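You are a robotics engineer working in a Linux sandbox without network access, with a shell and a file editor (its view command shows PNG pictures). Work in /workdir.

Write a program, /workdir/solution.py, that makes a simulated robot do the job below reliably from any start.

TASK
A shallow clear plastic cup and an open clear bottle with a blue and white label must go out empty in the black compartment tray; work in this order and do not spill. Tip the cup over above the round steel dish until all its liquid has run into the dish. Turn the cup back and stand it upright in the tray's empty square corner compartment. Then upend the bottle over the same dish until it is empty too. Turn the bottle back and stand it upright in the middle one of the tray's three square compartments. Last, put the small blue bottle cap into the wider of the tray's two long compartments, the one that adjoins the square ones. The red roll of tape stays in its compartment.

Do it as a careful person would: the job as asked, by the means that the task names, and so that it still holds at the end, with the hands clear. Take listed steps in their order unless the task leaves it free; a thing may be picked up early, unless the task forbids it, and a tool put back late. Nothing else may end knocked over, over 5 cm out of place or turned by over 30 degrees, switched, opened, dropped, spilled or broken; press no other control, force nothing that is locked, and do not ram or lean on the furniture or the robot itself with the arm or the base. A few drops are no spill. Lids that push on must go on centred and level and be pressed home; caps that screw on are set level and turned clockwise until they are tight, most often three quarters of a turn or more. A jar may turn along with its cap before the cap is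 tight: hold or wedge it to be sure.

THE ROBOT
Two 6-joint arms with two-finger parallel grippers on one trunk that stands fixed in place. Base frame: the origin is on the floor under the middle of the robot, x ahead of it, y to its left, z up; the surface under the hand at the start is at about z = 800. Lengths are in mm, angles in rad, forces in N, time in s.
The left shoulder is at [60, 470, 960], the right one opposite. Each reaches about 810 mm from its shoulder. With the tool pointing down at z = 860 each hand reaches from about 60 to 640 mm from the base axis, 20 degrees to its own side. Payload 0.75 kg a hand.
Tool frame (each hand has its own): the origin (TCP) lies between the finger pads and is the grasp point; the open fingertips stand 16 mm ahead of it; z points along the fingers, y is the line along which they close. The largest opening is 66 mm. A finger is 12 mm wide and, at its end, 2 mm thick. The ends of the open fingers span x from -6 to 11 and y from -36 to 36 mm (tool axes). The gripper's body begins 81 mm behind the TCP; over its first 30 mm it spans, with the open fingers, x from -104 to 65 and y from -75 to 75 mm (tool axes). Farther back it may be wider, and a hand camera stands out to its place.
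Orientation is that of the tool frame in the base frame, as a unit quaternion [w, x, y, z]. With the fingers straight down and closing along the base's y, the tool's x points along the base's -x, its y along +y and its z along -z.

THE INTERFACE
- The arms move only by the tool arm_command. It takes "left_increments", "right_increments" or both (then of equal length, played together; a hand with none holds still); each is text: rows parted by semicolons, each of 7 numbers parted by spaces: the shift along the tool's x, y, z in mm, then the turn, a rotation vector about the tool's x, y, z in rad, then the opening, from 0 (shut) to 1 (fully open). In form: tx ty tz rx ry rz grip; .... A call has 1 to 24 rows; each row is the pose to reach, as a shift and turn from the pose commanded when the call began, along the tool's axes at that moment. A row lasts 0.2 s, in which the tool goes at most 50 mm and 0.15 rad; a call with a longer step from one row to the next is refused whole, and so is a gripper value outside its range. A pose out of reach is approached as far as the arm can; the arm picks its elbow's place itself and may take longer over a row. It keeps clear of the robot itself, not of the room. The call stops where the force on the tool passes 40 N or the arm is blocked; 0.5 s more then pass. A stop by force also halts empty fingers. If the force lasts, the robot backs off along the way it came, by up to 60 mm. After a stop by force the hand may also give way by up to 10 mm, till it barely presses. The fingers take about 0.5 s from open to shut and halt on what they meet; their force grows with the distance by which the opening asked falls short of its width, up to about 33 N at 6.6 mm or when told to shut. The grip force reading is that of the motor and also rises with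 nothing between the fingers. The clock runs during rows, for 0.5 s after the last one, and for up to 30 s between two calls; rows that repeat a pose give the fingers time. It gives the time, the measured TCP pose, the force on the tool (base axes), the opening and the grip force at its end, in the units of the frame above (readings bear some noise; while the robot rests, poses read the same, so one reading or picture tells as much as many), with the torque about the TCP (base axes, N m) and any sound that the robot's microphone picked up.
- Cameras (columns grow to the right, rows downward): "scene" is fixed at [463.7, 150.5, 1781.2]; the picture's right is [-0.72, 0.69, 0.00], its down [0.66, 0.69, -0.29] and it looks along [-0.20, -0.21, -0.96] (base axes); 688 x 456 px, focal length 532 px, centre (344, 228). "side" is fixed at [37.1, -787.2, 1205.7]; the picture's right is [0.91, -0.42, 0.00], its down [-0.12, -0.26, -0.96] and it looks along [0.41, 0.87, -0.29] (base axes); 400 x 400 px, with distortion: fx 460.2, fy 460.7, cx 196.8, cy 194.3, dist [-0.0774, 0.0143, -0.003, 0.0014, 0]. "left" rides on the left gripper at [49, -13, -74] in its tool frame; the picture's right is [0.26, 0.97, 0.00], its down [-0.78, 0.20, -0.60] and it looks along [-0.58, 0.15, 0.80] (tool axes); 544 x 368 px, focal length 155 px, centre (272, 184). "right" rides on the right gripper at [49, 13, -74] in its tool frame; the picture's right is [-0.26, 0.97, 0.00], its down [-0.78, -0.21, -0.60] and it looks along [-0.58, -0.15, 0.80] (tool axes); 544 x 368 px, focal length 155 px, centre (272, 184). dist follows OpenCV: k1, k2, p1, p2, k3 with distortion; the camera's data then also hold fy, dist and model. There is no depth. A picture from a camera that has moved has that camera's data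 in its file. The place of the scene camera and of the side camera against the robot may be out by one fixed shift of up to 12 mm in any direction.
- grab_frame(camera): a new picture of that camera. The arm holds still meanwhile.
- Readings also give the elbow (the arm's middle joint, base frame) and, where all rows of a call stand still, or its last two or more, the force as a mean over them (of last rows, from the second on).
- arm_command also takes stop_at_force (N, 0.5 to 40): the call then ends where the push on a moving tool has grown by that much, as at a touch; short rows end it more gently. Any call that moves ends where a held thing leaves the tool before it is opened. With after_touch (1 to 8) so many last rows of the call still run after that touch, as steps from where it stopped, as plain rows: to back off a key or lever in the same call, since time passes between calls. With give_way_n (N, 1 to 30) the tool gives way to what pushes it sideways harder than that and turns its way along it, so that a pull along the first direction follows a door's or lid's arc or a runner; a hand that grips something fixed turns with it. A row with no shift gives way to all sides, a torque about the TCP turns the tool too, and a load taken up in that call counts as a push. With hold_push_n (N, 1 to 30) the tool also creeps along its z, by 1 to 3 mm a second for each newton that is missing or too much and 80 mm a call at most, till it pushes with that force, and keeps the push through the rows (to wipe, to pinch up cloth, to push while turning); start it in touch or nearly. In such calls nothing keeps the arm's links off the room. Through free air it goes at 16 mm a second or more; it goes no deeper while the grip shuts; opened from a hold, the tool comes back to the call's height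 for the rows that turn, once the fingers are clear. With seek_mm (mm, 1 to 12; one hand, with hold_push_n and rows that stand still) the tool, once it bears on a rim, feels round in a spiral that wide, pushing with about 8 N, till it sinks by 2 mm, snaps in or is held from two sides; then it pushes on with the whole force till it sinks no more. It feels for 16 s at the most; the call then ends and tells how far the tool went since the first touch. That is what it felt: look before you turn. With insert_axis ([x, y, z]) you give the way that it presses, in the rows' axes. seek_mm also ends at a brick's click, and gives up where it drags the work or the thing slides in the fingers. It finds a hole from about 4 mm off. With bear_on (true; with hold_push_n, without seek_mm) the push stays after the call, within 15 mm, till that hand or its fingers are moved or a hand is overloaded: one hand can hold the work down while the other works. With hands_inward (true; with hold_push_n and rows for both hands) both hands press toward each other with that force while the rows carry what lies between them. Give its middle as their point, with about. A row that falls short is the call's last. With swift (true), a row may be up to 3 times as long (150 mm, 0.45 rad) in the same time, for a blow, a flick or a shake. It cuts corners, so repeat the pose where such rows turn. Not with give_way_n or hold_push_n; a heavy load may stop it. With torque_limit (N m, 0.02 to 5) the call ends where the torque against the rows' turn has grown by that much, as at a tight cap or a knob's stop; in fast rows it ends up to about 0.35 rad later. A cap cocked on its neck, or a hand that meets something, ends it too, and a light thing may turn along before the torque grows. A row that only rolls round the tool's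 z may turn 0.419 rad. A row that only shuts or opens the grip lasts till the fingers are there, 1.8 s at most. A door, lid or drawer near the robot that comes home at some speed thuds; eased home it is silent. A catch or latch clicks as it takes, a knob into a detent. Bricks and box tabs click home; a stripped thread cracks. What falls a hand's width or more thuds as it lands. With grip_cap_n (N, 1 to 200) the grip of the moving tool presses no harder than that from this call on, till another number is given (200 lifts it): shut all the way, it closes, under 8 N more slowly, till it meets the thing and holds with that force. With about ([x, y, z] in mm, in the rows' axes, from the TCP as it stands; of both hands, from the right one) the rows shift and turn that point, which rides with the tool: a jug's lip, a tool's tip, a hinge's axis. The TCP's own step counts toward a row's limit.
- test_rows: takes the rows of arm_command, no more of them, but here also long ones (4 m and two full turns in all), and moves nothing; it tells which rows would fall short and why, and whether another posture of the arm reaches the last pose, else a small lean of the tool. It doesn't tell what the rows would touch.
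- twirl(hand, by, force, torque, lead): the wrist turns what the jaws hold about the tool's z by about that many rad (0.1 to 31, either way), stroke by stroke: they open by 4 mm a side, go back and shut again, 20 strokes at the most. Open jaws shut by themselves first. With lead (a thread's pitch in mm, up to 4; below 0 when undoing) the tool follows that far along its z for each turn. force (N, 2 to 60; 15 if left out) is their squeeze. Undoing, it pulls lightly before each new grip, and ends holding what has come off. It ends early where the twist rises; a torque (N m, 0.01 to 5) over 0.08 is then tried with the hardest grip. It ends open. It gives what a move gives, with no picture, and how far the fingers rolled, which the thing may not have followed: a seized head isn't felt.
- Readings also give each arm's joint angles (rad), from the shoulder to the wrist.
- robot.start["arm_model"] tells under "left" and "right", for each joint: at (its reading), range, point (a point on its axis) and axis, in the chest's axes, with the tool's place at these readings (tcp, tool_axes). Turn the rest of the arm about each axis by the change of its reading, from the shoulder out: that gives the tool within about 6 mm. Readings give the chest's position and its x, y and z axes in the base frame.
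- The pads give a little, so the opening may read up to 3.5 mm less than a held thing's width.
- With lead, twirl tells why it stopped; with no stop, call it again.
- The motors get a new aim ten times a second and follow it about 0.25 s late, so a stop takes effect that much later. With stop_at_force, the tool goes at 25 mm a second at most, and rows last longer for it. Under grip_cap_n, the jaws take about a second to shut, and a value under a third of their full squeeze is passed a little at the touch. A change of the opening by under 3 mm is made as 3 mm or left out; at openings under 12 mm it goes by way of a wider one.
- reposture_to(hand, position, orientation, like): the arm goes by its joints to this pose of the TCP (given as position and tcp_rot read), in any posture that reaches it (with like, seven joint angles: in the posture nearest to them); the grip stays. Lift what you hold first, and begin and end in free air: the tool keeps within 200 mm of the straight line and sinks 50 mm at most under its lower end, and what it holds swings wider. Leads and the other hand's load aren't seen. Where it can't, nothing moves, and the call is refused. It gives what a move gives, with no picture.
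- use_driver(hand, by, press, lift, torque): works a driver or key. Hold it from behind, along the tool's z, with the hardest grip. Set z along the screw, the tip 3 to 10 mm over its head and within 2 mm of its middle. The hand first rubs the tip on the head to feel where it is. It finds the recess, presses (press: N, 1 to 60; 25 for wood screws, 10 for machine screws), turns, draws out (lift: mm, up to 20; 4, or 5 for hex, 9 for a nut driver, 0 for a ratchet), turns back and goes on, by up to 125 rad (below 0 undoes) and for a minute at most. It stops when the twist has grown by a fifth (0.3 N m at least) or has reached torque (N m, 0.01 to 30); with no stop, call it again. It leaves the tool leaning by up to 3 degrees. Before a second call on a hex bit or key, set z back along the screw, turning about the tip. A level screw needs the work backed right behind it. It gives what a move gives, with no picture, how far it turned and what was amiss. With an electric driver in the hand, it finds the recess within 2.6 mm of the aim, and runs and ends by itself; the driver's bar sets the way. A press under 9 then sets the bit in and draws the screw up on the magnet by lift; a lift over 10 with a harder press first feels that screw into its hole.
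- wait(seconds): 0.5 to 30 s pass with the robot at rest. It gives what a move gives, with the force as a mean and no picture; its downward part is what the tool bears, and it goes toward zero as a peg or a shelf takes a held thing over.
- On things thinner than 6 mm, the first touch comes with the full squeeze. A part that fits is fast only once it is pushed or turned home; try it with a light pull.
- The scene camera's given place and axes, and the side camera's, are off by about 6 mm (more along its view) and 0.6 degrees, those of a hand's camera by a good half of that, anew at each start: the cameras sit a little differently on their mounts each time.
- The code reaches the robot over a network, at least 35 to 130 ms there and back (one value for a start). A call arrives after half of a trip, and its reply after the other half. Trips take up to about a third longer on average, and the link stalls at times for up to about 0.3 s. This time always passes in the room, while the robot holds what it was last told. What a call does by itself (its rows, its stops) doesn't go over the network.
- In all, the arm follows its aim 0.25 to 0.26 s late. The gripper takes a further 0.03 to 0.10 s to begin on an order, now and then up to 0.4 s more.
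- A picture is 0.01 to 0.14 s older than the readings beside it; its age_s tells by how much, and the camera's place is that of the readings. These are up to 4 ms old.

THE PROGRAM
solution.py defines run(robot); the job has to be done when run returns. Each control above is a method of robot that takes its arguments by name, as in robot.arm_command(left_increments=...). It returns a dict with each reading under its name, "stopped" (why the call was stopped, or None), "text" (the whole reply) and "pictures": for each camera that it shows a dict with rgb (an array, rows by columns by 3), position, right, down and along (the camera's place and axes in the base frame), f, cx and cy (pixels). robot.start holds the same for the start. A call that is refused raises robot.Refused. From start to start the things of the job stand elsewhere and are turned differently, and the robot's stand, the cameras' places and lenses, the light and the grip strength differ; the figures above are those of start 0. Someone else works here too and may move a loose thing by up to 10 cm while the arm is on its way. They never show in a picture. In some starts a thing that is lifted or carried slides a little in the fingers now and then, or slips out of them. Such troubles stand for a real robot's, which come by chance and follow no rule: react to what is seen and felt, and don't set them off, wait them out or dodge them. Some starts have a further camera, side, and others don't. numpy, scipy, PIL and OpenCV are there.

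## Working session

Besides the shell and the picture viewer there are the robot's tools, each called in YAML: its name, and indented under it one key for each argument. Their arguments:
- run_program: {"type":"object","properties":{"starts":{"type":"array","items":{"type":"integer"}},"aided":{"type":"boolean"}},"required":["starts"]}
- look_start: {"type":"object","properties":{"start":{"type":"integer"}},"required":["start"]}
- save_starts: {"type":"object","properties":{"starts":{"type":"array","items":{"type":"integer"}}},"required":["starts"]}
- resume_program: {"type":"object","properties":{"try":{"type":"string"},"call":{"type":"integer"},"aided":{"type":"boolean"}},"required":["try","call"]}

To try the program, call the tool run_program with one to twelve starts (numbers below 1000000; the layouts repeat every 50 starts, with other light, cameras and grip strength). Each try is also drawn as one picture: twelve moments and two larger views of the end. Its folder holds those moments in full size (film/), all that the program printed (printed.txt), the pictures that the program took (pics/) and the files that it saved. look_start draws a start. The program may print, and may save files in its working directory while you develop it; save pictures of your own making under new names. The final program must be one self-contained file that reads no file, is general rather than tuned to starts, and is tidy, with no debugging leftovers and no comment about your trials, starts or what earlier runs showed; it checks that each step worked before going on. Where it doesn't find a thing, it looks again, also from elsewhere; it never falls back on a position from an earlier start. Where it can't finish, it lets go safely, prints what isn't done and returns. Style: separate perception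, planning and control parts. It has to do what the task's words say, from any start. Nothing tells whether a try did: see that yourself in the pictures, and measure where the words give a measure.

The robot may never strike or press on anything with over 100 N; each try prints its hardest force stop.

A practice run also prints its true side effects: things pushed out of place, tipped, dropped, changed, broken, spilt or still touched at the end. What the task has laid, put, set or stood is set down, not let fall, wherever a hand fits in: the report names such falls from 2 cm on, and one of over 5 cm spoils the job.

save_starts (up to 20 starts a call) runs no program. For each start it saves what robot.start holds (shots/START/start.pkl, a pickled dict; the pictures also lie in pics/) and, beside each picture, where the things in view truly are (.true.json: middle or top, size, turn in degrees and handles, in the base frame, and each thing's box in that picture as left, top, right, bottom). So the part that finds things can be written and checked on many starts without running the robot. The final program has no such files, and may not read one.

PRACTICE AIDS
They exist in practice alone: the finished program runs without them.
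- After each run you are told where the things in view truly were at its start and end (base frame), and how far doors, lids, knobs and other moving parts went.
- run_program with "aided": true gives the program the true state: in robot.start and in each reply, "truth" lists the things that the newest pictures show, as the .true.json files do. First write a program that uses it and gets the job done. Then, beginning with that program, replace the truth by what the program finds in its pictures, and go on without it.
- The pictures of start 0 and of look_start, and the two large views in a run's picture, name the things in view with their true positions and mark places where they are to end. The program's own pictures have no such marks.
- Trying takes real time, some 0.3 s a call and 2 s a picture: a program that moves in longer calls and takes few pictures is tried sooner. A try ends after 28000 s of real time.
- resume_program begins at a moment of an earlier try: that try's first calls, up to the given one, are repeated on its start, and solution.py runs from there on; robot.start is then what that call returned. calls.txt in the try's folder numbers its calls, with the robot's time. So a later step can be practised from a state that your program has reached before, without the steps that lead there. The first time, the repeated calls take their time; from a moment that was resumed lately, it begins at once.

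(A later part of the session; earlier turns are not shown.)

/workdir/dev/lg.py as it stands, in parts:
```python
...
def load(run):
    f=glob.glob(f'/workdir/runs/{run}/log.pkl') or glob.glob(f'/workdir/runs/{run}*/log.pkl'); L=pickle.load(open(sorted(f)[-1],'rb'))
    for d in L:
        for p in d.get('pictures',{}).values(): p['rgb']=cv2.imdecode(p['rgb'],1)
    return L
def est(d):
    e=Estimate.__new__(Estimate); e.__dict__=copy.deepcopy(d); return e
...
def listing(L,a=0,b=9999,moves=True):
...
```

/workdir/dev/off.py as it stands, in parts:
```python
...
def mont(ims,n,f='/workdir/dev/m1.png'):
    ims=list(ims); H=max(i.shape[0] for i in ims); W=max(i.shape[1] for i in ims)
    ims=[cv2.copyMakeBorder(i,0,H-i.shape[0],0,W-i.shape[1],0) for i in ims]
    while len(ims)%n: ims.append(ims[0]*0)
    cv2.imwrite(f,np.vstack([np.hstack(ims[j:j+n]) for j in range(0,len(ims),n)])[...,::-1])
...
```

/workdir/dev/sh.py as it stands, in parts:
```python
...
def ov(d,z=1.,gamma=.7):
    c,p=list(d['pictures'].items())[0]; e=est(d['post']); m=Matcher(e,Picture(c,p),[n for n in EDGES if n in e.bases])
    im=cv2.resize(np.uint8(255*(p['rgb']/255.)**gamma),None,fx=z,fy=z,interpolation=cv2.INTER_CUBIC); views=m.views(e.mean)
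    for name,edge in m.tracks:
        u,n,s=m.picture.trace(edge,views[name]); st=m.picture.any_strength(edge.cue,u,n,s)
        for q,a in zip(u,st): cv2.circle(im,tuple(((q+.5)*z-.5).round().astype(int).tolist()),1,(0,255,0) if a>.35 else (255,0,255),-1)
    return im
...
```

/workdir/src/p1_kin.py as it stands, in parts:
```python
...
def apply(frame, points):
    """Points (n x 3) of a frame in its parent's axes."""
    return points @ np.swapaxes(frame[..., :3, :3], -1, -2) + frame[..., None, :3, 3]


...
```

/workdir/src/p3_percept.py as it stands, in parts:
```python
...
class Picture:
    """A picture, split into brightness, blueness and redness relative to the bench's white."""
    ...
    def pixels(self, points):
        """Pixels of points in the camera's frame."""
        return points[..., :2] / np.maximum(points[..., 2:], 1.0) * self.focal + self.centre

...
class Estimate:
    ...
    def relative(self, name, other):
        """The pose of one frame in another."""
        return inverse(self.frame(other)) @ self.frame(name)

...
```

```bash
cd /workdir; cat dev/tl.py dev/lg.py dev/rp.py dev/sh.py dev/ed.py; ls runs
```

```text
from lg import *
def in_tray(T,k):
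    tr=pose([*T['tray']['centre'][:2],800],about(Z,np.radians(T['tray']['yaw']+90))); return apply(inverse(tr),np.array([T[k]['centre']]))[0].round().astype(int)
def track(L,a=0,b=9999):
    last={}; out=[]; T={}; held=None; rel=None
    for i,d in enumerate(L):
        if not a<=i<=b: continue
        if d['call']=='note' and not d['text'].startswith(('amiss','search','retry','tilt')): out.append(f"{i} {d['text'][:90]}".replace('  ',' '))
        if d.get('stopped'): out.append(f"{i} STOP {d['stopped'][:100]}")
        if d['call']=='note' and d['text'].startswith('gripped'): held=d['text'].split()[1]
        T.update(tru(d))
        if held and d['call']=='arm_command':
            txt=[v for k,v in d['kw'].items() if 'incre' in k][0]
            if float(txt.split()[-1])>0: out.append(f"{i} let {held} {rel}"); last.pop(held,None); wait=held; held=None
            elif held in T and 'tray' in T: rel=(in_tray(T,held),T[held]['tilt'])
        for k,t in tru(d).items():
            c=np.array(t['centre'])
            if k!=held:
                if k in last and np.abs(c-last[k]).max()>=(2 if k=='tray' else 5 if k=='dish' else 12): out.append(f"{i} MOVED {k}{c-last[k]}t{t.get('tilt')}"); last[k]=c
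                last.setdefault(k,c)
    print(' | '.join(out)); print('   END',*[f"{k}{in_tray(T,k)}t{T[k]['tilt']}" for k in ('cup','bottle','cap')])
if __name__=='__main__':
    for r in sorted(glob.glob(f'/workdir/runs/{sys.argv[1]}*/log.pkl')): r=r.split('/')[-2]; print('==',r); track(load(r+'/../'+r))
from off import *
def load(run):
    f=glob.glob(f'/workdir/runs/{run}/log.pkl') or glob.glob(f'/workdir/runs/{run}*/log.pkl'); L=pickle.load(open(sorted(f)[-1],'rb'))
    for d in L:
        for p in d.get('pictures',{}).values(): p['rgb']=cv2.imdecode(p['rgb'],1)
    return L
def est(d):
    e=Estimate.__new__(Estimate); e.__dict__=copy.deepcopy(d); return e
def tru(d): return {k:t for k,n in NAMES.items() for t in d.get('truth',[]) if t['name']==n}
def listing(L,a=0,b=9999,moves=True):
    for i,d in enumerate(L):
        if not a<=i<=b: continue
        if d['call']=='note': print(i,'##',d['text'])
        elif d['call']=='grab_frame':
            c=list(d['pictures'])[0]
            if 'post' in d:
                e=est(d['post']); T=tru(d); m=d['match']; s=''
                for k in THINGS:
                    if k in m['shares']:
                        s+=f" {k} {m['shares'][k]:.2f}/{m['counts'][k]}"
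                        if k in T: s+=str((apply(e.frame(k),np.array([[0,0,T[k]['size'][2]/2]]))[0]-T[k]['centre']).round().astype(int)).replace('  ',' ')
                print(i,c,s, '%.2f'%m['shares'][c] if c in m['shares'] else '')
        elif 'miss' in d and moves: print(i,'  t%.0f'%d['t'],d['hand'][0],d['off'].round(1),(d['miss']*1e3).round().astype(int),'F%.0f'%np.linalg.norm(d[d['hand']+'_wrist_force']),'g%.1f'%d[d['hand']+'_finger_gap'])
        if d.get('stopped'): print(i,'STOP',d['stopped'])
def overlay(d,z=1.4,gamma=1.):
    c,p=list(d['pictures'].items())[0]; rgb=np.uint8(255*(p['rgb']/255.)**gamma)
    if c=='side' or 'post' not in d: return cv2.resize(rgb,None,fx=z,fy=z,interpolation=cv2.INTER_CUBIC)
    e=est(d['post']); return draw(Matcher(e,Picture(c,p),list(d['match']['shares'])),rgb,z)
def show(L,idx,n=3,z=0.95,raw=False,gamma=1.,crop=None):
    ims=[]
    for i in idx:
        d=L[i]; im=overlay({'pictures':d['pictures']} if raw else d,z,gamma)
        if crop: im=np.ascontiguousarray(im[int(crop[1]*z):int(crop[3]*z),int(crop[0]*z):int(crop[2]*z)])
        cv2.putText(im,str(i),(3,16),0,.6,(255,0,0),2); ims.append(im)
    mont(ims,n)
def pics(L,cam): return [i for i,d in enumerate(L) if d['call']=='grab_frame' and cam in d['pictures']]
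if __name__=='__main__':
    L=load(sys.argv[1]); listing(L,*map(int,sys.argv[2:]))
"""replay a run's pictures through the present perception"""
from lg import *
import builtins
NOTES=[]
def replay(run,L=None,upto=9999,hook=None):
    import off
    L=L or load(run)
    class R: start=L[0]; cur=None; grab_frame=lambda s,camera: s.cur
    r=R(); eyes=Eyes(r); e=eyes.estimate; first=True
    off.note=lambda *a: NOTES.append(' '.join(str(np.round(x,2)) if isinstance(x,(float,np.ndarray)) else str(x) for x in a))
    off.logged=lambda s,p,m: r.cur.update(post=copy.deepcopy(s.estimate.__dict__),match=dict(m._asdict(),mean=0,covariance=0))
    for i,d in enumerate(L[:upto]):
        if 'left_position' in d: e.note(d)
        if d['call']!='grab_frame' or 'side' in d['pictures']: continue
        c=list(d['pictures'])[0]; r.cur=d; old=d['est']
        for n in ('cup','bottle','cap'):
            po,pn=old['parents'].get(n),e.parents.get(n)
            if po=='grip' and pn!='grip': eyes.take(n,old['parents']['grip'],old['bases'][n]); eyes.full.discard(n)
            if pn=='grip' and po!='grip':
                f=old['bases'][n]; eyes.put(n,e.relative('tray','bench')@f if po=='tray' else f,3); eyes.allow_move('tray',12)
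        if 'post' not in d:
            if c!='scene' and e.gaps[c]>60 and i<8: eyes.picture(c)
            continue
        NOTES.clear(); held=e.held_by('left') or e.held_by('right')
        p=eyes.picture(c)
        if hook: hook(i,eyes,p,d)
        d['seen']=eyes.fit(p,THINGS if c=='scene' and (first or not held) else [held] if held else [],search=c=='scene' and not held); first=first and c!='scene'
        d['notes']=list(NOTES)
    return L
def brief(L,a=0,b=9999):
    for i,d in enumerate(L):
        if 'seen' not in d or not a<=i<=b: continue
        e=est(d['post']); T=tru(d); m=d['match']; c=list(d['pictures'])[0]; s=''
        err={k:apply(e.frame(k),np.array([[0,0,T[k]['size'][2]/2]]))[0]-T[k]['centre'] for k in THINGS if k in T and k in e.bases and k!='tray'}
        if 'tray' in T: err['tray']=e.frame('tray')[:3,3]+[0,0,17]-T['tray']['centre']
        for k in THINGS:
            if k in m['shares']:
                s+=f" {k[:3]}{'*' if e.parents[k]=='grip' else ''} {m['shares'][k]:.2f}/{m['counts'][k]}"
                if k in err and (k=='tray' or e.parents[k]!='bench' or c=='scene'): s+=','.join('%d'%round(v) for v in err[k]).join('[]')
                if k in T and e.parents[k]!='bench': s+='t%.0f/%d'%(np.degrees(tilt(e.frame(k))),T[k]['tilt'])
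        print(i,c[0],s,' '.join(x for x in d['notes'] if not x.startswith('search')))
if __name__=='__main__':
    L=replay(sys.argv[1]); pickle.dump(L,open('/tmp/rp_%s.pkl'%sys.argv[1],'wb')); brief(L,*map(int,sys.argv[2:]))
from lg import *
def ov(d,z=1.,gamma=.7):
    c,p=list(d['pictures'].items())[0]; e=est(d['post']); m=Matcher(e,Picture(c,p),[n for n in EDGES if n in e.bases])
    im=cv2.resize(np.uint8(255*(p['rgb']/255.)**gamma),None,fx=z,fy=z,interpolation=cv2.INTER_CUBIC); views=m.views(e.mean)
    for name,edge in m.tracks:
        u,n,s=m.picture.trace(edge,views[name]); st=m.picture.any_strength(edge.cue,u,n,s)
        for q,a in zip(u,st): cv2.circle(im,tuple(((q+.5)*z-.5).round().astype(int).tolist()),1,(0,255,0) if a>.35 else (255,0,255),-1)
    return im
if __name__=='__main__':
    ims=[]; z=float(sys.argv[1])
    for a in sys.argv[2:]:
        r,ix=a.split(':'); L=pickle.load(open(f'/tmp/rp_{r[1:]}.pkl','rb')) if r[0]=='r' else load(r)
        for i in map(int,ix.split(',')):
            im=ov(L[i],z); cv2.putText(im,f'{r[-2:]} {i}',(3,16),0,.6,(255,0,0),2); ims.append(im)
    mont(ims,min(len(ims),int(1700/ims[0].shape[1])))
def sub(f,*pairs):
    f='/workdir/src/'+f+'.py'; s=open(f).read()
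    for a,b in zip(pairs[::2],pairs[1::2]):
        assert a in s,(f,a); s=s.replace(a,b)
    open(f,'w').write(s)
def cut(f,a,b,new):
    f='/workdir/src/'+f+'.py'; s=open(f).read(); i=s.index(a); j=s.index(b,i) if b else len(s)
    open(f,'w').write(s[:i]+new+s[j:])
003_start0
004_start0
004_start4
004_start6
005_start6
006_start4
007_start4
008_start0
008_start1
008_start3
009_start2
009_start3
009_start5
009_start6
```

```bash
cd /workdir/dev; export OMP_NUM_THREADS=1 OPENBLAS_NUM_THREADS=1; python lg.py 009_start2 112 146 | cut -c1-200; python sh.py 1.5 009_start2:127,131,134,136
```

```text
112 right  tray 0.75/8[-5 2 -1] cup 0.72/32[-5 1 -2] bottle 0.70/60[-5 1 -3] dish 0.70/10[-5 1 -2] 
113 scene  tray 1.00/43[-5 2 -1] cup 0.87/62[-5 1 -2] bottle 0.84/58[-6 3 -3] cap 1.00/24[-6 0 -2] dish 0.84/56[-6 1 -2] 
114   t217 r [1.4 0.  1.8] [ 1  4  4  1 -3  3] F8 g51.0
120   t222 r [0.8 0.3 0.5] [ 0  0  3 -1  0  1] F16 g65.9
121 right  tray 0.83/29[-5 1 -1] cup 0.74/35[-6 1 -2] bottle 0.56/80[-6 1 -2] cap 1.00/14[-7 0 -2] dish 0.67/18[-6 1 -2] 0.75
123   t233 r [ 3.1 -0.6 -0.8] [ 1 -9  5  2  5 -3] F13 g65.9
125 scene  tray 1.00/62[-6 1 -1] cup 0.87/61[-5 1 -2] bottle 0.57/69[-6 2 -2] cap 1.00/24[-7 -1 -3] dish 0.84/56[-6 1 -2] 
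126 scene  tray 1.00/62[-6 1 -1] cup 0.87/61[-5 1 -2] bottle 0.58/69[-6 2 -2] cap 1.00/24[-7 -1 -3] dish 0.86/56[-6 0 -2] 
127 ## errand cap right 67.0
128 right  tray 0.95/21 cap 1.00/3[-7 -1 -3] 0.92
130   t244 r [ 0.4  0.1 -0.5] [ 0 -4  6  2 -4  3] F25 g65.9
131 right  tray 1.00/15[-6 1 -1] cap 0.88/24[-7 0 -3] dish 0.60/25[-6 0 -2] 0.94
133   t248 r [-0.1 -1.4 -0.4] [  1  -2   4   0 -10   1] F24 g54.0
134 right  tray 1.00/7[-6 1 -1] cap 0.83/24[-7 0 -3] dish 0.65/17[-7 0 -2] 0.92
135   t251 r [1.7 0.3 2.6] [ 2  1  6  0 -2  3] F6 g54.0
136   t252 r [-1.2 -0.8 -1.2] [-1  1 -6  0  0  3] F8 g54.0
137   t254 r [-0.4 -1.  -1.3] [ 1  1 -6 -2  2  3] F12 g54.0
138   t255 r [ 0.3 -0.3 -1.3] [ 1  0 -5  0  6 -1] F21 g54.0
139 right  tray 1.00/2[-6 1 -1] dish 0.67/18[-7 0 -2] 0.78
140 ## retry cap 0.54 0.54
141 ## amiss cap 0.54/24
142 scene  tray 1.00/50[-6 1 -1] cup 0.92/36[-5 1 -2] bottle 0.59/69[-6 3 -2] cap 1.00/3[-7 0 -3] dish 0.78/9[-7 0 -2] 
143 ## TROUBLE the cap isn't where it was
145 scene  tray 1.00/50[-6 1 -1] cup 0.92/36[-5 1 -2] bottle 0.61/69[-6 3 -2] cap 1.00/3[-7 -1 -3] dish 0.78/9[-7 -1 -2] 
146 ## search cap scene 0.3814225 [531.6  22. ]Traceback (most recent call last):
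  File "/workdir/dev/sh.py", line 14, in <module>
    im=ov(L[i],z); cv2.putText(im,f'{r[-2:]} {i}',(3,16),0,.6,(255,0,0),2); ims.append(im)
  File "/workdir/dev/sh.py", line 3, in ov
    c,p=list(d['pictures'].items())[0]; e=est(d['post']); m=Matcher(e,Picture(c,p),[n for n in EDGES if n in e.bases])
             ~^^^^^^^^^^^^
KeyError: 'pictures'
```

```bash
cd /workdir/dev; export OMP_NUM_THREADS=1 OPENBLAS_NUM_THREADS=1; cat > zm.py <<'E'
"""zoomed crop round a thing: zm.py THING HALF RUN:i,j ..."""
from sh import *
name,half=sys.argv[1],int(sys.argv[2]); ims=[]
for a in sys.argv[3:]:
    r,ix=a.split(':'); L=pickle.load(open(f'/tmp/rp_{r[1:]}.pkl','rb')) if r[0]=='r' else load(r)
    for i in map(int,ix.split(',')):
        d=L[i]; c,p=list(d['pictures'].items())[0]; e=est(d['post']); z=200/half
        u=Picture(c,p).pixels(apply(e.relative(name,c+' camera'),np.array([[0,0,{'bottle':75,'cap':8}.get(name,16)]])))[0]
        im=np.pad(ov(d,z),((400,400),(400,400),(0,0))); x,y=np.clip((u*z).astype(int),-200,[im.shape[1]-600,im.shape[0]-600])+400
        im=np.ascontiguousarray(im[y-200:y+200,x-200:x+200]); cv2.putText(im,f'{r[-2:]} {i}',(3,16),0,.6,(255,0,0),2); ims.append(im)
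mont(ims,min(len(ims),4))
E
python zm.py cap 60 009_start2:131,134,139; python - <<'E'
from lg import *
L=load('009_start6'); listing(L,20,40,False)
E
```

```text
20 left  cup 0.90/59[ 5 -2 0] 0.94
21 ## amiss bottle 0.36/55
24 ## gripped cup 3.4
25 left  cup 0.89/46[ 5 -2 1] 
27 left  cup 0.83/47[ 6 -2 0] 
32 left  cup 0.98/47[ 3 -1 -1] cap 0.67/18[ 3 -1 0] 
33 ## retry dish 0.44 0.44
34 ## amiss bottle 0.38/8 dish 0.44/25
35 scene  tray 1.00/48[1 1 0] cup 1.00/6[ 4 -1 -1] bottle 0.59/64[4 1 0] cap 1.00/24[3 0 0] dish 1.00/7[3 1 0] 
36 ## TROUBLE the dish isn't where it was
38 scene  tray 1.00/48[1 1 0] cup 1.00/6[4 0 0] bottle 0.63/63[4 1 0] cap 1.00/24[3 0 0] dish 0.52/33[ 299 -284  0] 
39 ## search dish scene 0.62373567 [ 658.  -236.4]
```

View /workdir/dev/m1.png

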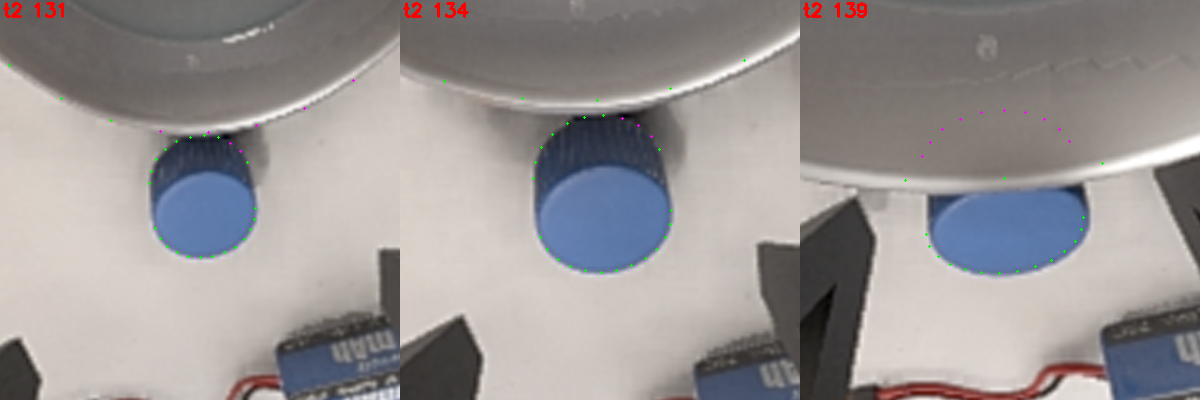

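```bash
cd /workdir/dev; export OMP_NUM_THREADS=1 OPENBLAS_NUM_THREADS=1; sed -i 's/tolist()),1,(0,255,0)/tolist()),2 if z>1.9 else 1,(0,255,0)/' sh.py; python - <<'E'
from lg import *
for r in ('009_start6','009_start5','009_start3','008_start0'):
    L=load(r); print(r,[(i,list(d['pictures'])[0][0],round(d['match']['shares']['dish'],2),d['match']['counts']['dish']) for i,d in enumerate(L) if 'post' in d and d['match']['counts'].get('dish',0)>20 and list(d['pictures'])[0]!='scene'][:14])
E
python zm.py dish 90 009_start6:32 009_start2:131,112
```

```text
009_start6 [(47, 'l', np.float64(0.52), 27), (52, 'l', np.float64(0.56), 25), (61, 'l', np.float64(0.5), 22), (67, 'l', np.float64(0.58), 26), (70, 'l', np.float64(0.78), 23), (75, 'l', np.float64(0.73), 22), (88, 'l', np.float64(0.62), 24), (133, 'l', np.float64(0.55), 29)]
009_start5 [(30, 'l', np.float64(0.58), 38), (42, 'l', np.float64(0.56), 36), (99, 'r', np.float64(0.88), 40), (170, 'r', np.float64(0.77), 22)]
009_start3 [(30, 'l', np.float64(0.59), 37), (37, 'l', np.float64(0.57), 21), (41, 'l', np.float64(0.84), 37), (99, 'l', np.float64(0.64), 44)]
008_start0 [(31, 'l', np.float64(0.56), 34), (43, 'l', np.float64(0.59), 34), (104, 'r', np.float64(0.67), 46)]
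```

View /workdir/dev/m1.png

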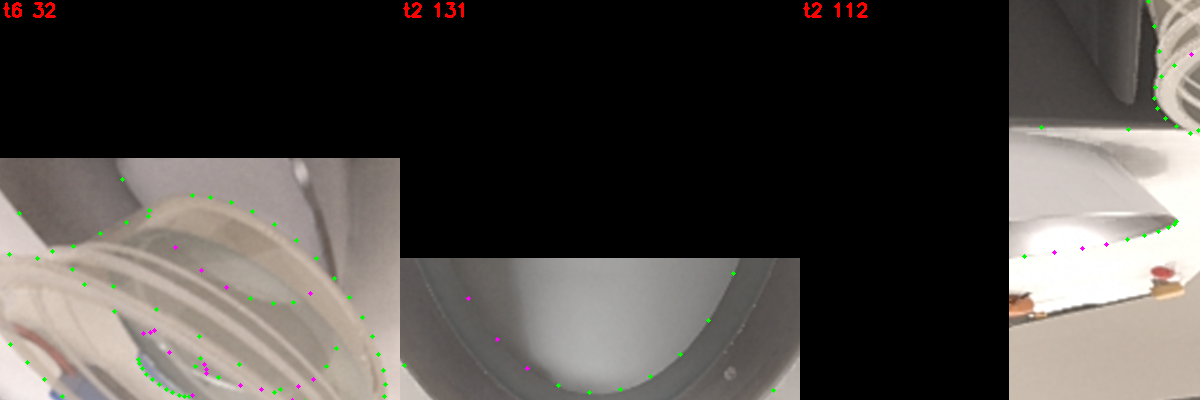

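```bash
cd /workdir/dev; export OMP_NUM_THREADS=1 OPENBLAS_NUM_THREADS=1; python sh.py 1.0 009_start6:32,133 009_start5:30,99 009_start3:30,99
```

```text
(no output)
```

View /workdir/dev/m1.png

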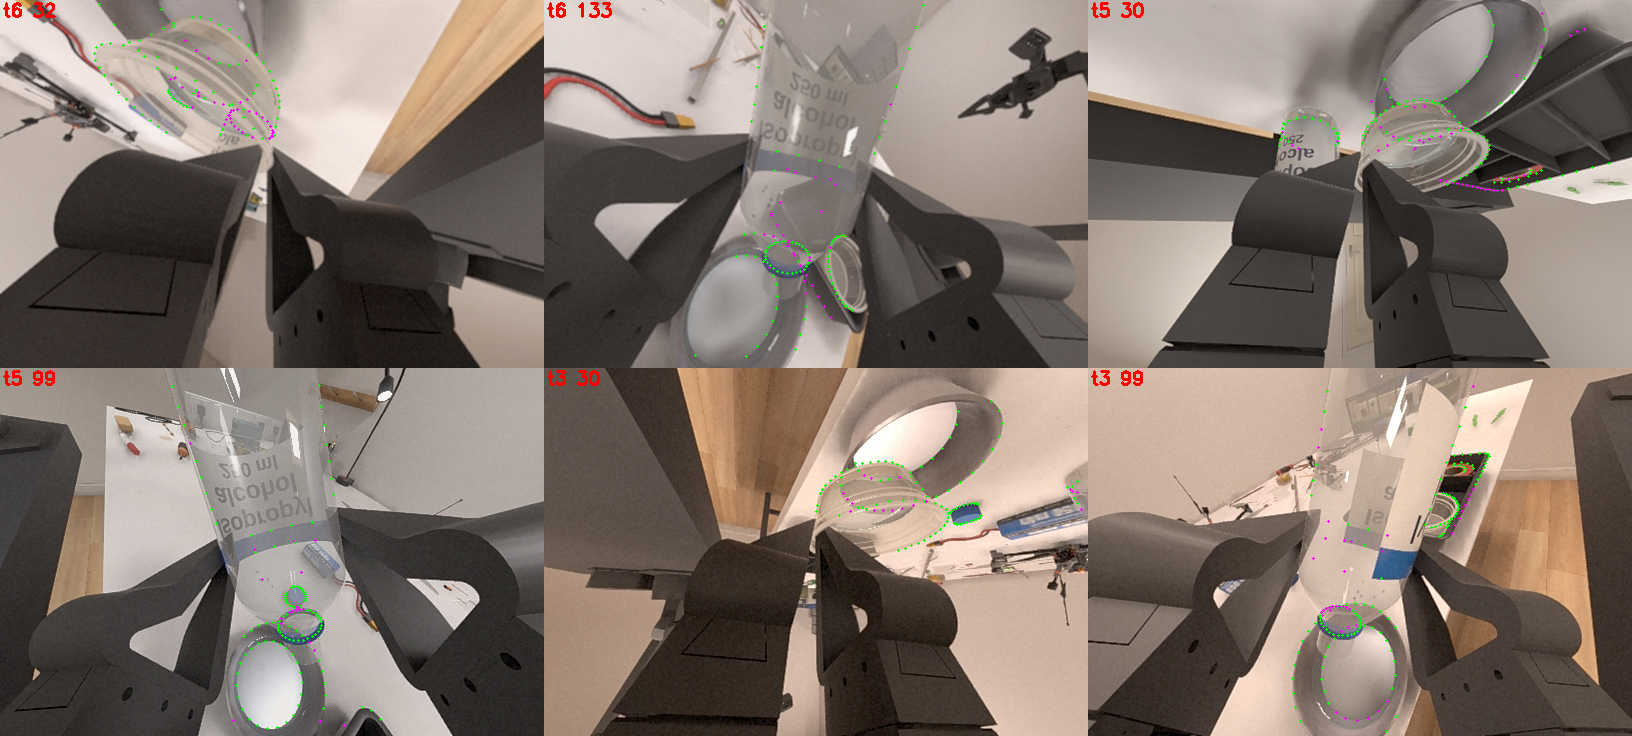

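```bash
cd /workdir/dev; export OMP_NUM_THREADS=1 OPENBLAS_NUM_THREADS=1; python tl.py 009 | cut -c1-700; python - <<'E'
from lg import *
ims=[]
for r in ('009_start2','009_start3','009_start5','009_start6','008_start0','008_start1'):
    L=load(r); i=[i for i,d in enumerate(L) if d['call']=='note' and d['text'].startswith('tilt')][0]
    j=max(k for k in range(i) if L[k]['call']=='grab_frame'); d=L[j]; c,p=list(d['pictures'].items())[0]
    print(r,j,L[i]['text'],[t for t in d['truth'] if 'cup' in t['name']][0] if r[-1]=='2' else '')
    e=est(d['post']); u=Picture(c,p).pixels(apply(e.relative('cup',c+' camera'),np.array([[0,0,18]])))[0].astype(int)
    im=np.pad(p['rgb'],((100,100),(100,100),(0,0)))[u[1]+10:u[1]+190,u[0]:u[0]+200]; ims.append(cv2.resize(im,None,fx=2.6,fy=2.6,interpolation=cv2.INTER_CUBIC))
mont(ims,3)
E
```

```text
== 009_start2
9 errand cup right 52.64 | 24 gripped cup 3.5 | 31 pour cup 0.86 115.08 | 46 goal cup [-39.8 75.8 12.9] | 57 let cup (array([-40,  77,  30]), 3) | 67 errand bottle right 23.0 | 84 gripped bottle 51.7 | 91 pour bottle 2.9 138.55 | 107 goal bottle [-38.5  0.  4. ] | 117 let bottle (array([-36,   0,  82]), 1) | 127 errand cap right 67.0 | 143 TROUBLE the cap isn't where it was | 154 errand cap right 67.0 | 171 TROUBLE the cap isn't where it was | 182 errand cap right 67.0 | 197 TROUBLE the cap isn't where it was | 208 errand cap right 67.0 | 221 TROUBLE the cap isn't where it was | 233 errand cap right 67.0 | 249 TROUBLE the cap isn't where it was | 260 errand cap right 67.0 | 276 TROUBLE the c
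   END cup[-40  76  25]t4 bottle[-36  -2  78]t0 cap[105 240   8]t0
== 009_start3
9 errand cup left 52.64 | 23 gripped cup 2.2 | 32 pour cup 1.35 115.21 | 45 goal cup [-39.8  75.8  12.33] | 58 let cup (array([-41,  75,  31]), 1) | 68 errand bottle left 23.0 | 85 gripped bottle 50.8 | 93 pour bottle 2.88 138.22 | 112 goal bottle [-38.5 -0.  4. ] | 124 let bottle (array([-37,   2,  79]), 1) | 134 errand cap left 82.0 | 147 gripped cap 26.5 | 153 TROUBLE the cap can't be set down as it is held | 163 goal cap [410. 50.  0.] | 174 let cap (array([ 29, 179,   9]), 2) | 183 errand cap right 67.0 | 202 gripped cap 26.5 | 210 goal cap [ 21. -60.  4.] | 224 let cap (array([ 20, -60,  13]), 4)
   END cup[-40  75  26]t0 bottle[-36   1  78]t0 cap[ 20 -60  12]t0
== 009_start5
9 errand cup left 59.83 | 22 gripped cup 3.5 | 32 pour cup 2.11 115.16 | 46 goal cup [-39.8  75.8  14.47] | 56 let cup (array([-40,  76,  32]), 1) | 66 errand bottle right 23.0 | 84 gripped bottle 51.6 | 93 pour bottle 2.96 138.23 | 113 goal bottle [-38.5 -0.  4. ] | 122 let bottle (array([-38,   0,  81]), 6) | 133 errand cap right 67.0 | 145 gripped cap 26.7 | 153 goal cap [ 21.  -60.   4.95] | 163 MOVED tray[2. 2. 0.]t0 | 166 let cap (array([ 18, -59,  15]), 15)
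   END cup[-39  76  25]t3 bottle[-31   0  78]t0 cap[ 19 -59  12]t0
== 009_start6
9 errand cup left 45.2 | 24 gripped cup 3.4 | 36 TROUBLE the dish isn't where it was | 56 pour cup 1.52 115.01 | 73 goal cup [-39.8  75.8  11.33] | 84 let cup (array([-40,  75,  29]), 1) | 94 errand bottle left 23.0 | 112 gripped bottle 51.3 | 127 pour bottle 2.89 138.04 | 142 goal bottle [-38.5 -0.  4. ] | 153 let bottle (array([-38,   0,  79]), 3) | 163 errand cap left 74.0 | 174 gripped cap 26.6 | 178 TROUBLE the cap can't be set down as it is held | 188 goal cap [470. 50.  0.] | 199 let cap (array([133, 182,   9]), 3) | 208 errand cap right 60.0 | 223 gripped cap 26.6 | 232 goal cap [ 21.  -60.   8.88] | 242 let cap (array([ 19, -59,  17]), 11)
   END cup[-39  75  22]t1 bottle[-36  -3  78]t0 cap[ 20 -59  12]t0
009_start2 36 tilt 117.54 {'name': 'clear scrap cup', 'centre': [365.0, 21.0, 906.0], 'size': [79.0, 77.0, 33.0], 'yaw': -44.0, 'tilt': 116, 'foot_top_z': [854.0, 959.0]}
009_start3 37 tilt 115.59 
009_start5 37 tilt 116.07 
009_start6 61 tilt 115.98 
008_start0 38 tilt 103.02 
008_start1 59 tilt 114.53 
```

View /workdir/dev/m1.png

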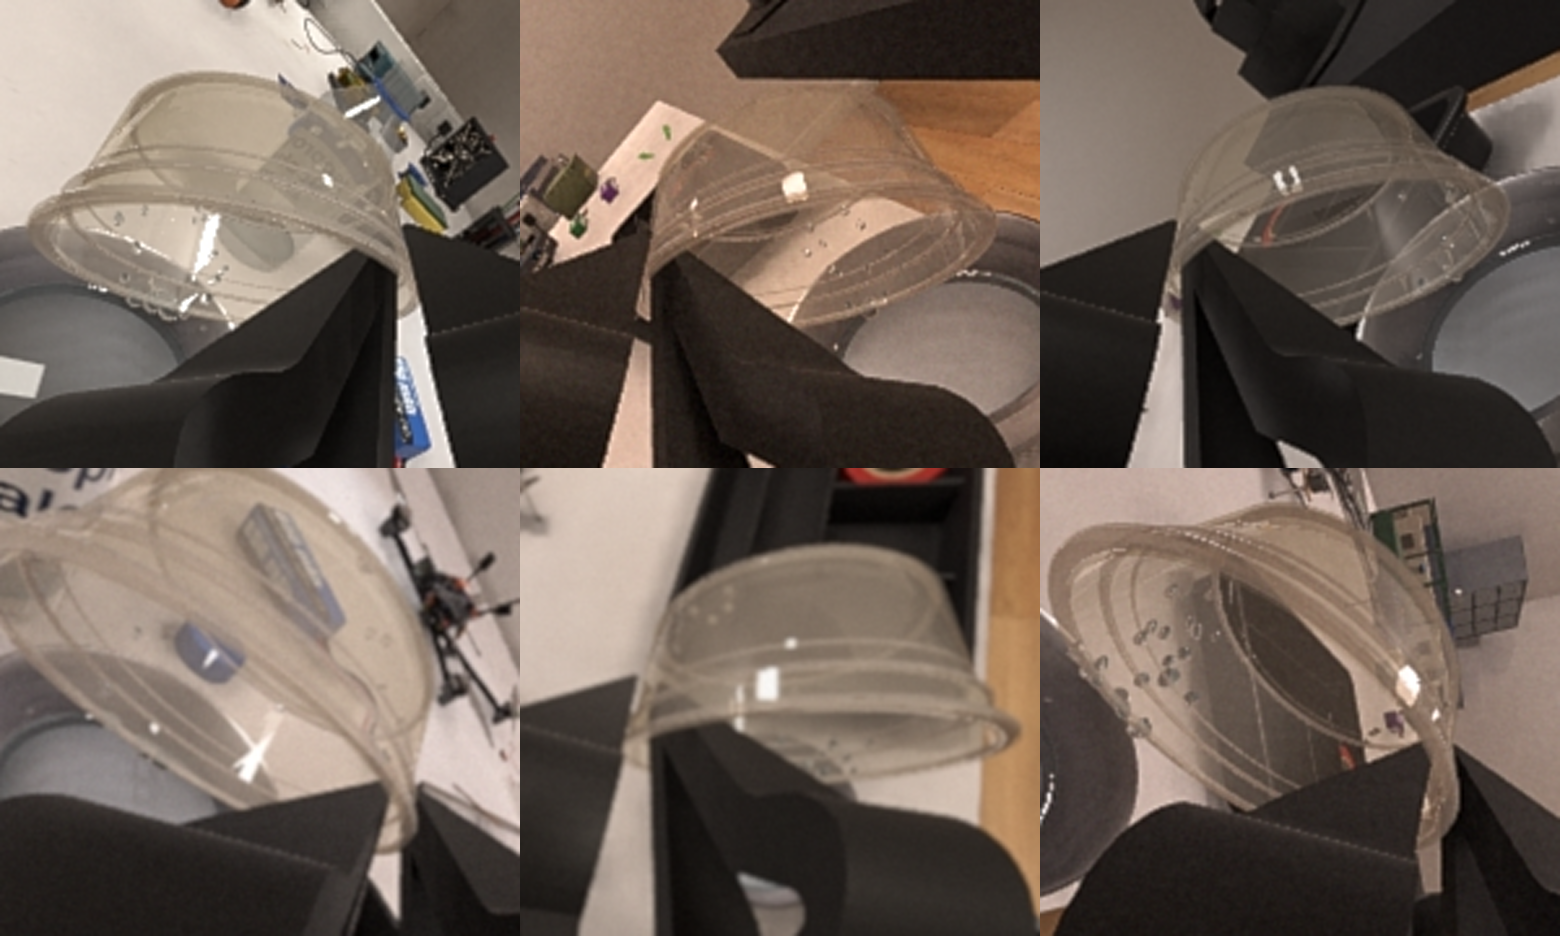

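```bash
cd /workdir; ls start0/pics shots/0 | head -30; python -c "
import json,glob
for f in glob.glob('shots/0/**/*scene.true.json',recursive=True)+glob.glob('pics/*0*scene.true.json')[:1]:
    for t in json.load(open(f)) if isinstance(json.load(open(f)),list) else json.load(open(f))['things']: print({k:v for k,v in t.items() if k!='box'})
    break
"; ls runs/009_start3 runs/009_start3/film
```

```text
shots/0:
pics
start.pkl

start0/pics:
000_left.json
000_left.png
000_right.json
000_right.png
000_scene.json
000_scene.png
000_side.json
000_side.png
{'name': 'clear scrap cup', 'centre': [460.0, 190.0, 816.0], 'size': [79.0, 77.0, 33.0], 'yaw': 163.0, 'tilt': 0, 'foot_top_z': [800.0, 833.0]}
{'name': 'steel dish', 'centre': [386.0, -34.0, 818.0], 'size': [90.0, 88.0, 36.0], 'yaw': -81.0, 'tilt': 0, 'foot_top_z': [800.0, 836.0]}
{'name': 'tray', 'top': [347.0, -156.0, 804.0], 'size': [64.0, 66.0], 'yaw': -90.0}
{'name': 'alcohol bottle', 'centre': [390.0, 66.0, 874.0], 'size': [56.0, 56.0, 148.0], 'yaw': 11.0, 'tilt': 0, 'foot_top_z': [800.0, 948.0]}
{'name': 'tray', 'top': [347.0, -230.0, 804.0], 'size': [64.0, 66.0], 'yaw': -90.0}
{'name': 'lid', 'centre': [490.0, 10.0, 808.0], 'size': [28.0, 28.0, 16.0], 'yaw': -90.0, 'tilt': 0, 'foot_top_z': [800.0, 816.0]}
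{'name': 'tray', 'top': [406.0, -230.0, 804.0], 'size': [212.0, 32.0], 'yaw': -90.0}
{'name': 'parts tray', 'centre': [385.0, -230.0, 817.0], 'size': [240.0, 170.0, 35.0], 'yaw': -90.0, 'tilt': 0, 'foot_top_z': [800.0, 835.0]}
{'name': 'insulating tape', 'centre': [347.0, -304.0, 813.0], 'size': [62.0, 62.0, 19.0], 'yaw': -90.0, 'tilt': 0, 'foot_top_z': [804.0, 823.0]}
{'name': 'flight battery', 'centre': [585.0, 50.0, 814.0], 'size': [70.0, 33.0, 28.0], 'yaw': -90.0, 'tilt': 0, 'foot_top_z': [800.0, 828.0]}
{'name': 'blue battery plug', 'centre': [585.0, -79.0, 804.0], 'size': [16.0, 8.0, 25.0], 'yaw': 0.0, 'tilt': 90, 'foot_top_z': [800.0, 808.0]}
{'name': 'red lead of the blue battery', 'centre': [596.0, -25.0, 804.0], 'corners': [[615.0, -33.0, 802.0], [614.0, -17.0, 802.0], [581.0, 14.0, 811.0], [581.0, -66.0, 804.0]], 'top_z': 811.0}
{'name': 'black lead of the blue battery', 'centre': [606.0, -25.0, 803.0], 'corners': [[619.0, -40.0, 802.0], [621.0, -13.0, 802.0], [589.0, 14.0, 811.0], [589.0, -66.0, 804.0]], 'top_z': 811.0}
runs/009_start3:
calls.txt
film
film.png
log.pkl
pics
printed.txt
solution.py

runs/009_start3/film:
00_0s.png
01_36s.png
02_66s.png
03_97s.png
04_126s.png
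05_148s.png
06_208s.png
07_235s.png
08_289s.png
09_328s.png
10_380s.png
11_380s.png
```

View /workdir/start0/pics/000_scene.png

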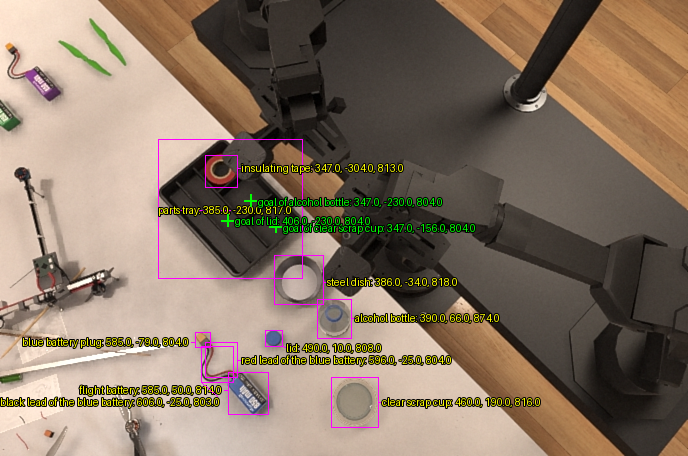

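```bash
cd /workdir/dev; export OMP_NUM_THREADS=1 OPENBLAS_NUM_THREADS=1; cat d2.py off.py; cat pl1.py; (python d2.py 0 > d0.txt & python d2.py 1 > d1.txt; wait); cat d0.txt d1.txt | cut -c1-170
```

```text
from off import *
import json
res={}
for s in range(int(sys.argv[1]),40,2):
    st=pickle.load(open(f'../shots/{s}/start.pkl','rb'))
    W=true_xy(json.load(open(glob.glob(f'../shots/{s}/pics/*scene.true.json')[0]))['things'])
    e=Estimate(st); pic=Picture('scene',st['pictures']['scene']); t=time.time(); line=f'{s:2d}'
    b,end=tray_sighting(e,pic); line+=' tray %.2f %3.0f %d %2.0f|'%(b.quality,np.linalg.norm(b.frame[:2,3]-W['tray']),end,np.degrees(turn_vector(b.frame[:3,:3])[2]))
    for k in ('dish','cap'):
        f=sightings(e,pic,k); d=[np.linalg.norm(x.frame[:2,3]-W[k]) if k in W else 999 for x in f]
        line+=' %s %.2f %.2f|'%(k[:3],max([x.quality for x,v in zip(f,d) if v<35]+[0]),max([x.quality for x,v in zip(f,d) if v>=35]+[0]))
    print(line,'%.0fs'%(time.time()-t))
import pickle, sys, glob, time
exec(''.join(open(f).read() for f in sorted(glob.glob('/workdir/src/p[0-9]*.py'))))
note=snap=logged=lambda *a:None
np.set_printoptions(precision=2,suppress=True,linewidth=200)
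NAMES={'tray':'parts tray','dish':'steel dish','cap':'lid','cup':'clear scrap cup','bottle':'alcohol bottle'}
def true_xy(tr): return {k:np.array(t['centre'][:2]) for k,n in NAMES.items() for t in tr if t['name']==n}
def mont(ims,n,f='/workdir/dev/m1.png'):
    ims=list(ims); H=max(i.shape[0] for i in ims); W=max(i.shape[1] for i in ims)
    ims=[cv2.copyMakeBorder(i,0,H-i.shape[0],0,W-i.shape[1],0) for i in ims]
    while len(ims)%n: ims.append(ims[0]*0)
    cv2.imwrite(f,np.vstack([np.hstack(ims[j:j+n]) for j in range(0,len(ims),n)])[...,::-1])
def draw(m,rgb,z=2,mask=False):
    im=rgb.copy()
    if mask: im[m.hidden]=im[m.hidden]//2+np.uint8([60,0,0])
    im=cv2.resize(im,None,fx=z,fy=z,interpolation=cv2.INTER_CUBIC); views=m.views(m.estimate.mean)
    for name,edge in m.tracks:
        u,n,s=m.picture.trace(edge,views[name]); st=m.picture.strength(edge.cue,u,n,s)
        for p,a in zip(u,st): cv2.circle(im,tuple(((p+.5)*z-.5).round().astype(int).tolist()),1,(0,255,0) if a>.35 else (255,0,255),-1)
    return im
def truth_est(start,W,s=.35):
    e=Estimate(start); e.reset('bench',[0]*6)
    for k,p in W.items(): e.attach(k,'bench',pose([*p,0]),[s,s,0,0,0,.001*(k=='tray')])
    e.attach('tape','tray',pose([-38,-74,4]),[.3,.3,0,0,0,0]); e.attach('cup pool','cup',pose(CUP_POOL[1]*Z),[0,0,3,0,0,0]); e.attach('bottle pool','bottle',pose(BOTTLE_POOL[1]*Z),[0,0,4,0,0,0])
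    return e
def frames(run):
    L=pickle.load(open(f'/workdir/runs/{run}/log.pkl','rb')); last=None; out=[]
    for i,d in enumerate(L):
        if 'left_position' in d: last=d
        if d['call']=='grab_frame':
            for c,p in d['pictures'].items(): out.append((i,c,p,last))
    return L,out
def replay(run,stop=999,verbose=False,names=('tray','tape','dish','cap','cup','cup pool','bottle','bottle pool','front')):
    L,F=frames(run); e=truth_est(L[0],true_xy(L[0]['truth'])); out=[]
    for i,c,p,r in F:
        if c=='side' or i>stop: continue
        e.note(r); e.age_play(); pic=Picture(c,p); t=time.time()
        m=Matcher(e,pic,[*names]+([c] if c in HANDS and e.gaps[c]>15 else [])); res=m.match(); e.mean,e.covariance=res.mean,res.covariance
        if verbose: print(i,c,'%.1fs'%(time.time()-t),'%.0f'%res.score,' '.join(f'{k}:{res.shares[k]:.2f}/{res.counts[k]}' for k in sorted(res.shares)))
        out.append(dict(i=i,c=c,p=p,pic=pic,m=m,res=res,cam=e.frame(c+' camera'),fr={k:e.frame(k) for k in names},im=draw(m,p['rgb'],1.5,True),q=e.joints.get(c),gap=e.gaps.get(c)))
    return e,out
from off import *
import json
def world(s):
    st=pickle.load(open(f'../shots/{s}/start.pkl','rb')); W={}
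    for f in glob.glob(f'../shots/{s}/pics/*.true.json'): W.update(true_xy(json.load(open(f))['things']))
    e=truth_est(st,W); spots=bare_spots(e,Picture('scene',st['pictures']['scene'])); e.joints={h:PARK for h in HANDS}; return e,W,spots
def hpr(T):
    R=T[:3,:3]; return np.degrees([np.arctan2(R[1,2],R[0,2]),np.arcsin(-R[2,2]),np.arctan2(R[2,1],-R[2,0])]).round().astype(int)
if __name__=='__main__':
  for s in range(int(sys.argv[1]),int(sys.argv[2]),2):
    e,W,spots=world(s); line=f'{s:2d} {W["tray"].astype(int)}'; t=time.time()
    for name in ('cup','bottle','cap'):
        try:
            hand,g=choose_grip(e,name,-1,name in POURS,spots); ob=Obstacles(e,hand); pick=plan_pick(ob,name,e.frame(name)[:3,3],g)
            plan_transit(ob,PARK,pick.joints[0],tip_balls(g.gap)); ob=ob.without(name); tips=tip_balls(WIDTHS[name],name,g.thing); ax=g.thing[:3,2]
            place=plan_place(ob,name,*tray_goals(name,e.frame('tray'),-1,g.thing),g.thing)
            if np.isinf(place.cost):
                st=stopovers(e,name,-1,spots); place=plan_place(ob,name,*bench_goals(st),g.thing); line+=f'|via{len(st)}'
            goal=place.tool[-1]@g.thing
            line+=f'|{hand[0]} p{hpr(pick.tool[-1])[1]} {pick.cost:.1f} {place.cost:.1f} up{goal[2,3]-804:.0f}'
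            q=reach(hand,shifted(pick.tool[-1],30*Z),pick.joints[-1])
            if name in POURS:
                pour=plan_pour(ob,name,e.frame('dish')[:3,3],g.thing); line+=f' {pour.cost:.1f}'
                plan_transit(ob,q,pour.joints[0],tips,ax); q=pour.joints[0]
            plan_transit(ob,q,place.joints[0],tips,ax)
            e.attach(name,'bench',inverse(e.frame('bench'))@goal,[1]*6)
        except Trouble as x: line+='|'+str(x)
    print(line,'%.0fs'%(time.time()-t),flush=True)
 0 tray 0.74  12 -1  1| dis 0.81 0.31| cap 0.81 0.35| 1s
 2 tray 0.89  15 -1  1| dis 0.83 0.37| cap 0.79 0.43| 1s
 4 tray 0.95   7 -1  1| dis 0.92 0.34| cap 0.92 0.40| 1s
 6 tray 0.75   5 -1  1| dis 0.99 0.57| cap 1.00 0.46| 1s
 8 tray 0.97  22 -1  0| dis 0.91 0.33| cap 0.95 0.53| 1s
10 tray 0.70  13 -1 -0| dis 0.75 0.48| cap 0.94 0.33| 1s
12 tray 0.85  14 -1  0| dis 0.92 0.43| cap 0.84 0.40| 1s
14 tray 0.94  10 -1 -0| dis 0.82 0.37| cap 0.93 0.57| 1s
16 tray 0.97  15 -1 -0| dis 0.80 0.32| cap 0.88 0.63| 1s
18 tray 0.16 268 -1 -159| dis 0.51 0.40| cap 0.88 0.52| 1s
20 tray 0.93   1 -1 -0| dis 0.78 0.39| cap 0.86 0.54| 1s
22 tray 0.63  12 -1 -0| dis 0.49 0.40| cap 0.94 0.41| 1s
24 tray 0.65  11 -1  1| dis 0.75 0.41| cap 0.92 0.43| 1s
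26 tray 0.90  13 -1  2| dis 0.90 0.33| cap 0.92 0.52| 1s
28 tray 0.90  19 -1  1| dis 0.90 0.46| cap 0.95 0.57| 1s
30 tray 0.89  15 -1 -1| dis 0.81 0.00| cap 0.75 0.46| 1s
32 tray 0.89   9 -1 -0| dis 0.68 0.42| cap 0.90 0.57| 1s
34 tray 0.15 296 -1 62| dis 0.89 0.33| cap 0.70 0.50| 1s
36 tray 0.95   8 -1  1| dis 0.92 0.26| cap 0.81 0.54| 1s
38 tray 0.91   4 -1  0| dis 0.97 0.37| cap 0.99 0.63| 1s
 1 tray 0.86  25 -1 -0| dis 0.74 0.38| cap 0.88 0.62| 1s
 3 tray 0.93   8 -1  1| dis 0.53 0.30| cap 0.82 0.54| 1s
 5 tray 0.90   5 -1  0| dis 0.83 0.59| cap 1.00 0.42| 1s
 7 tray 0.90   7 -1 -0| dis 0.86 0.35| cap 0.79 0.25| 1s
 9 tray 0.21 270 1 -112| dis 0.85 0.42| cap 0.89 0.54| 1s
11 tray 0.54   9 -1  1| dis 0.88 0.35| cap 0.86 0.65| 1s
13 tray 0.86  13 -1  0| dis 0.99 0.54| cap 1.00 0.47| 1s
15 tray 0.49   5 -1 -0| dis 0.70 0.37| cap 0.91 0.38| 1s
17 tray 0.90   8 -1  0| dis 0.93 0.35| cap 0.82 0.53| 1s
19 tray 0.19 390 -1 -70| dis 0.40 0.39| cap 0.85 0.44| 1s
21 tray 0.88  10 -1 -0| dis 0.87 0.38| cap 0.84 0.54| 1s
23 tray 0.93  14 -1  1| dis 0.77 0.36| cap 0.84 0.47| 1s
25 tray 0.87   3 -1 -1| dis 0.87 0.43| cap 0.97 0.47| 1s
27 tray 0.90  18 -1 -0| dis 0.55 0.49| cap 0.99 0.65| 1s
29 tray 0.90  11 -1  1| dis 0.65 0.43| cap 0.87 0.29| 1s
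31 tray 0.49  13 -1 -0| dis 0.66 0.28| cap 0.86 0.46| 1s
33 tray 0.88   3 -1 -1| dis 0.51 0.48| cap 0.98 0.57| 1s
35 tray 0.83  11 -1 -0| dis 0.50 0.42| cap 0.99 0.55| 1s
37 tray 0.99   4 -1 -1| dis 0.00 0.46| cap 1.00 0.61| 1s
39 tray 0.71   7 -1  0| dis 0.76 0.34| cap 0.84 0.37| 1s
```

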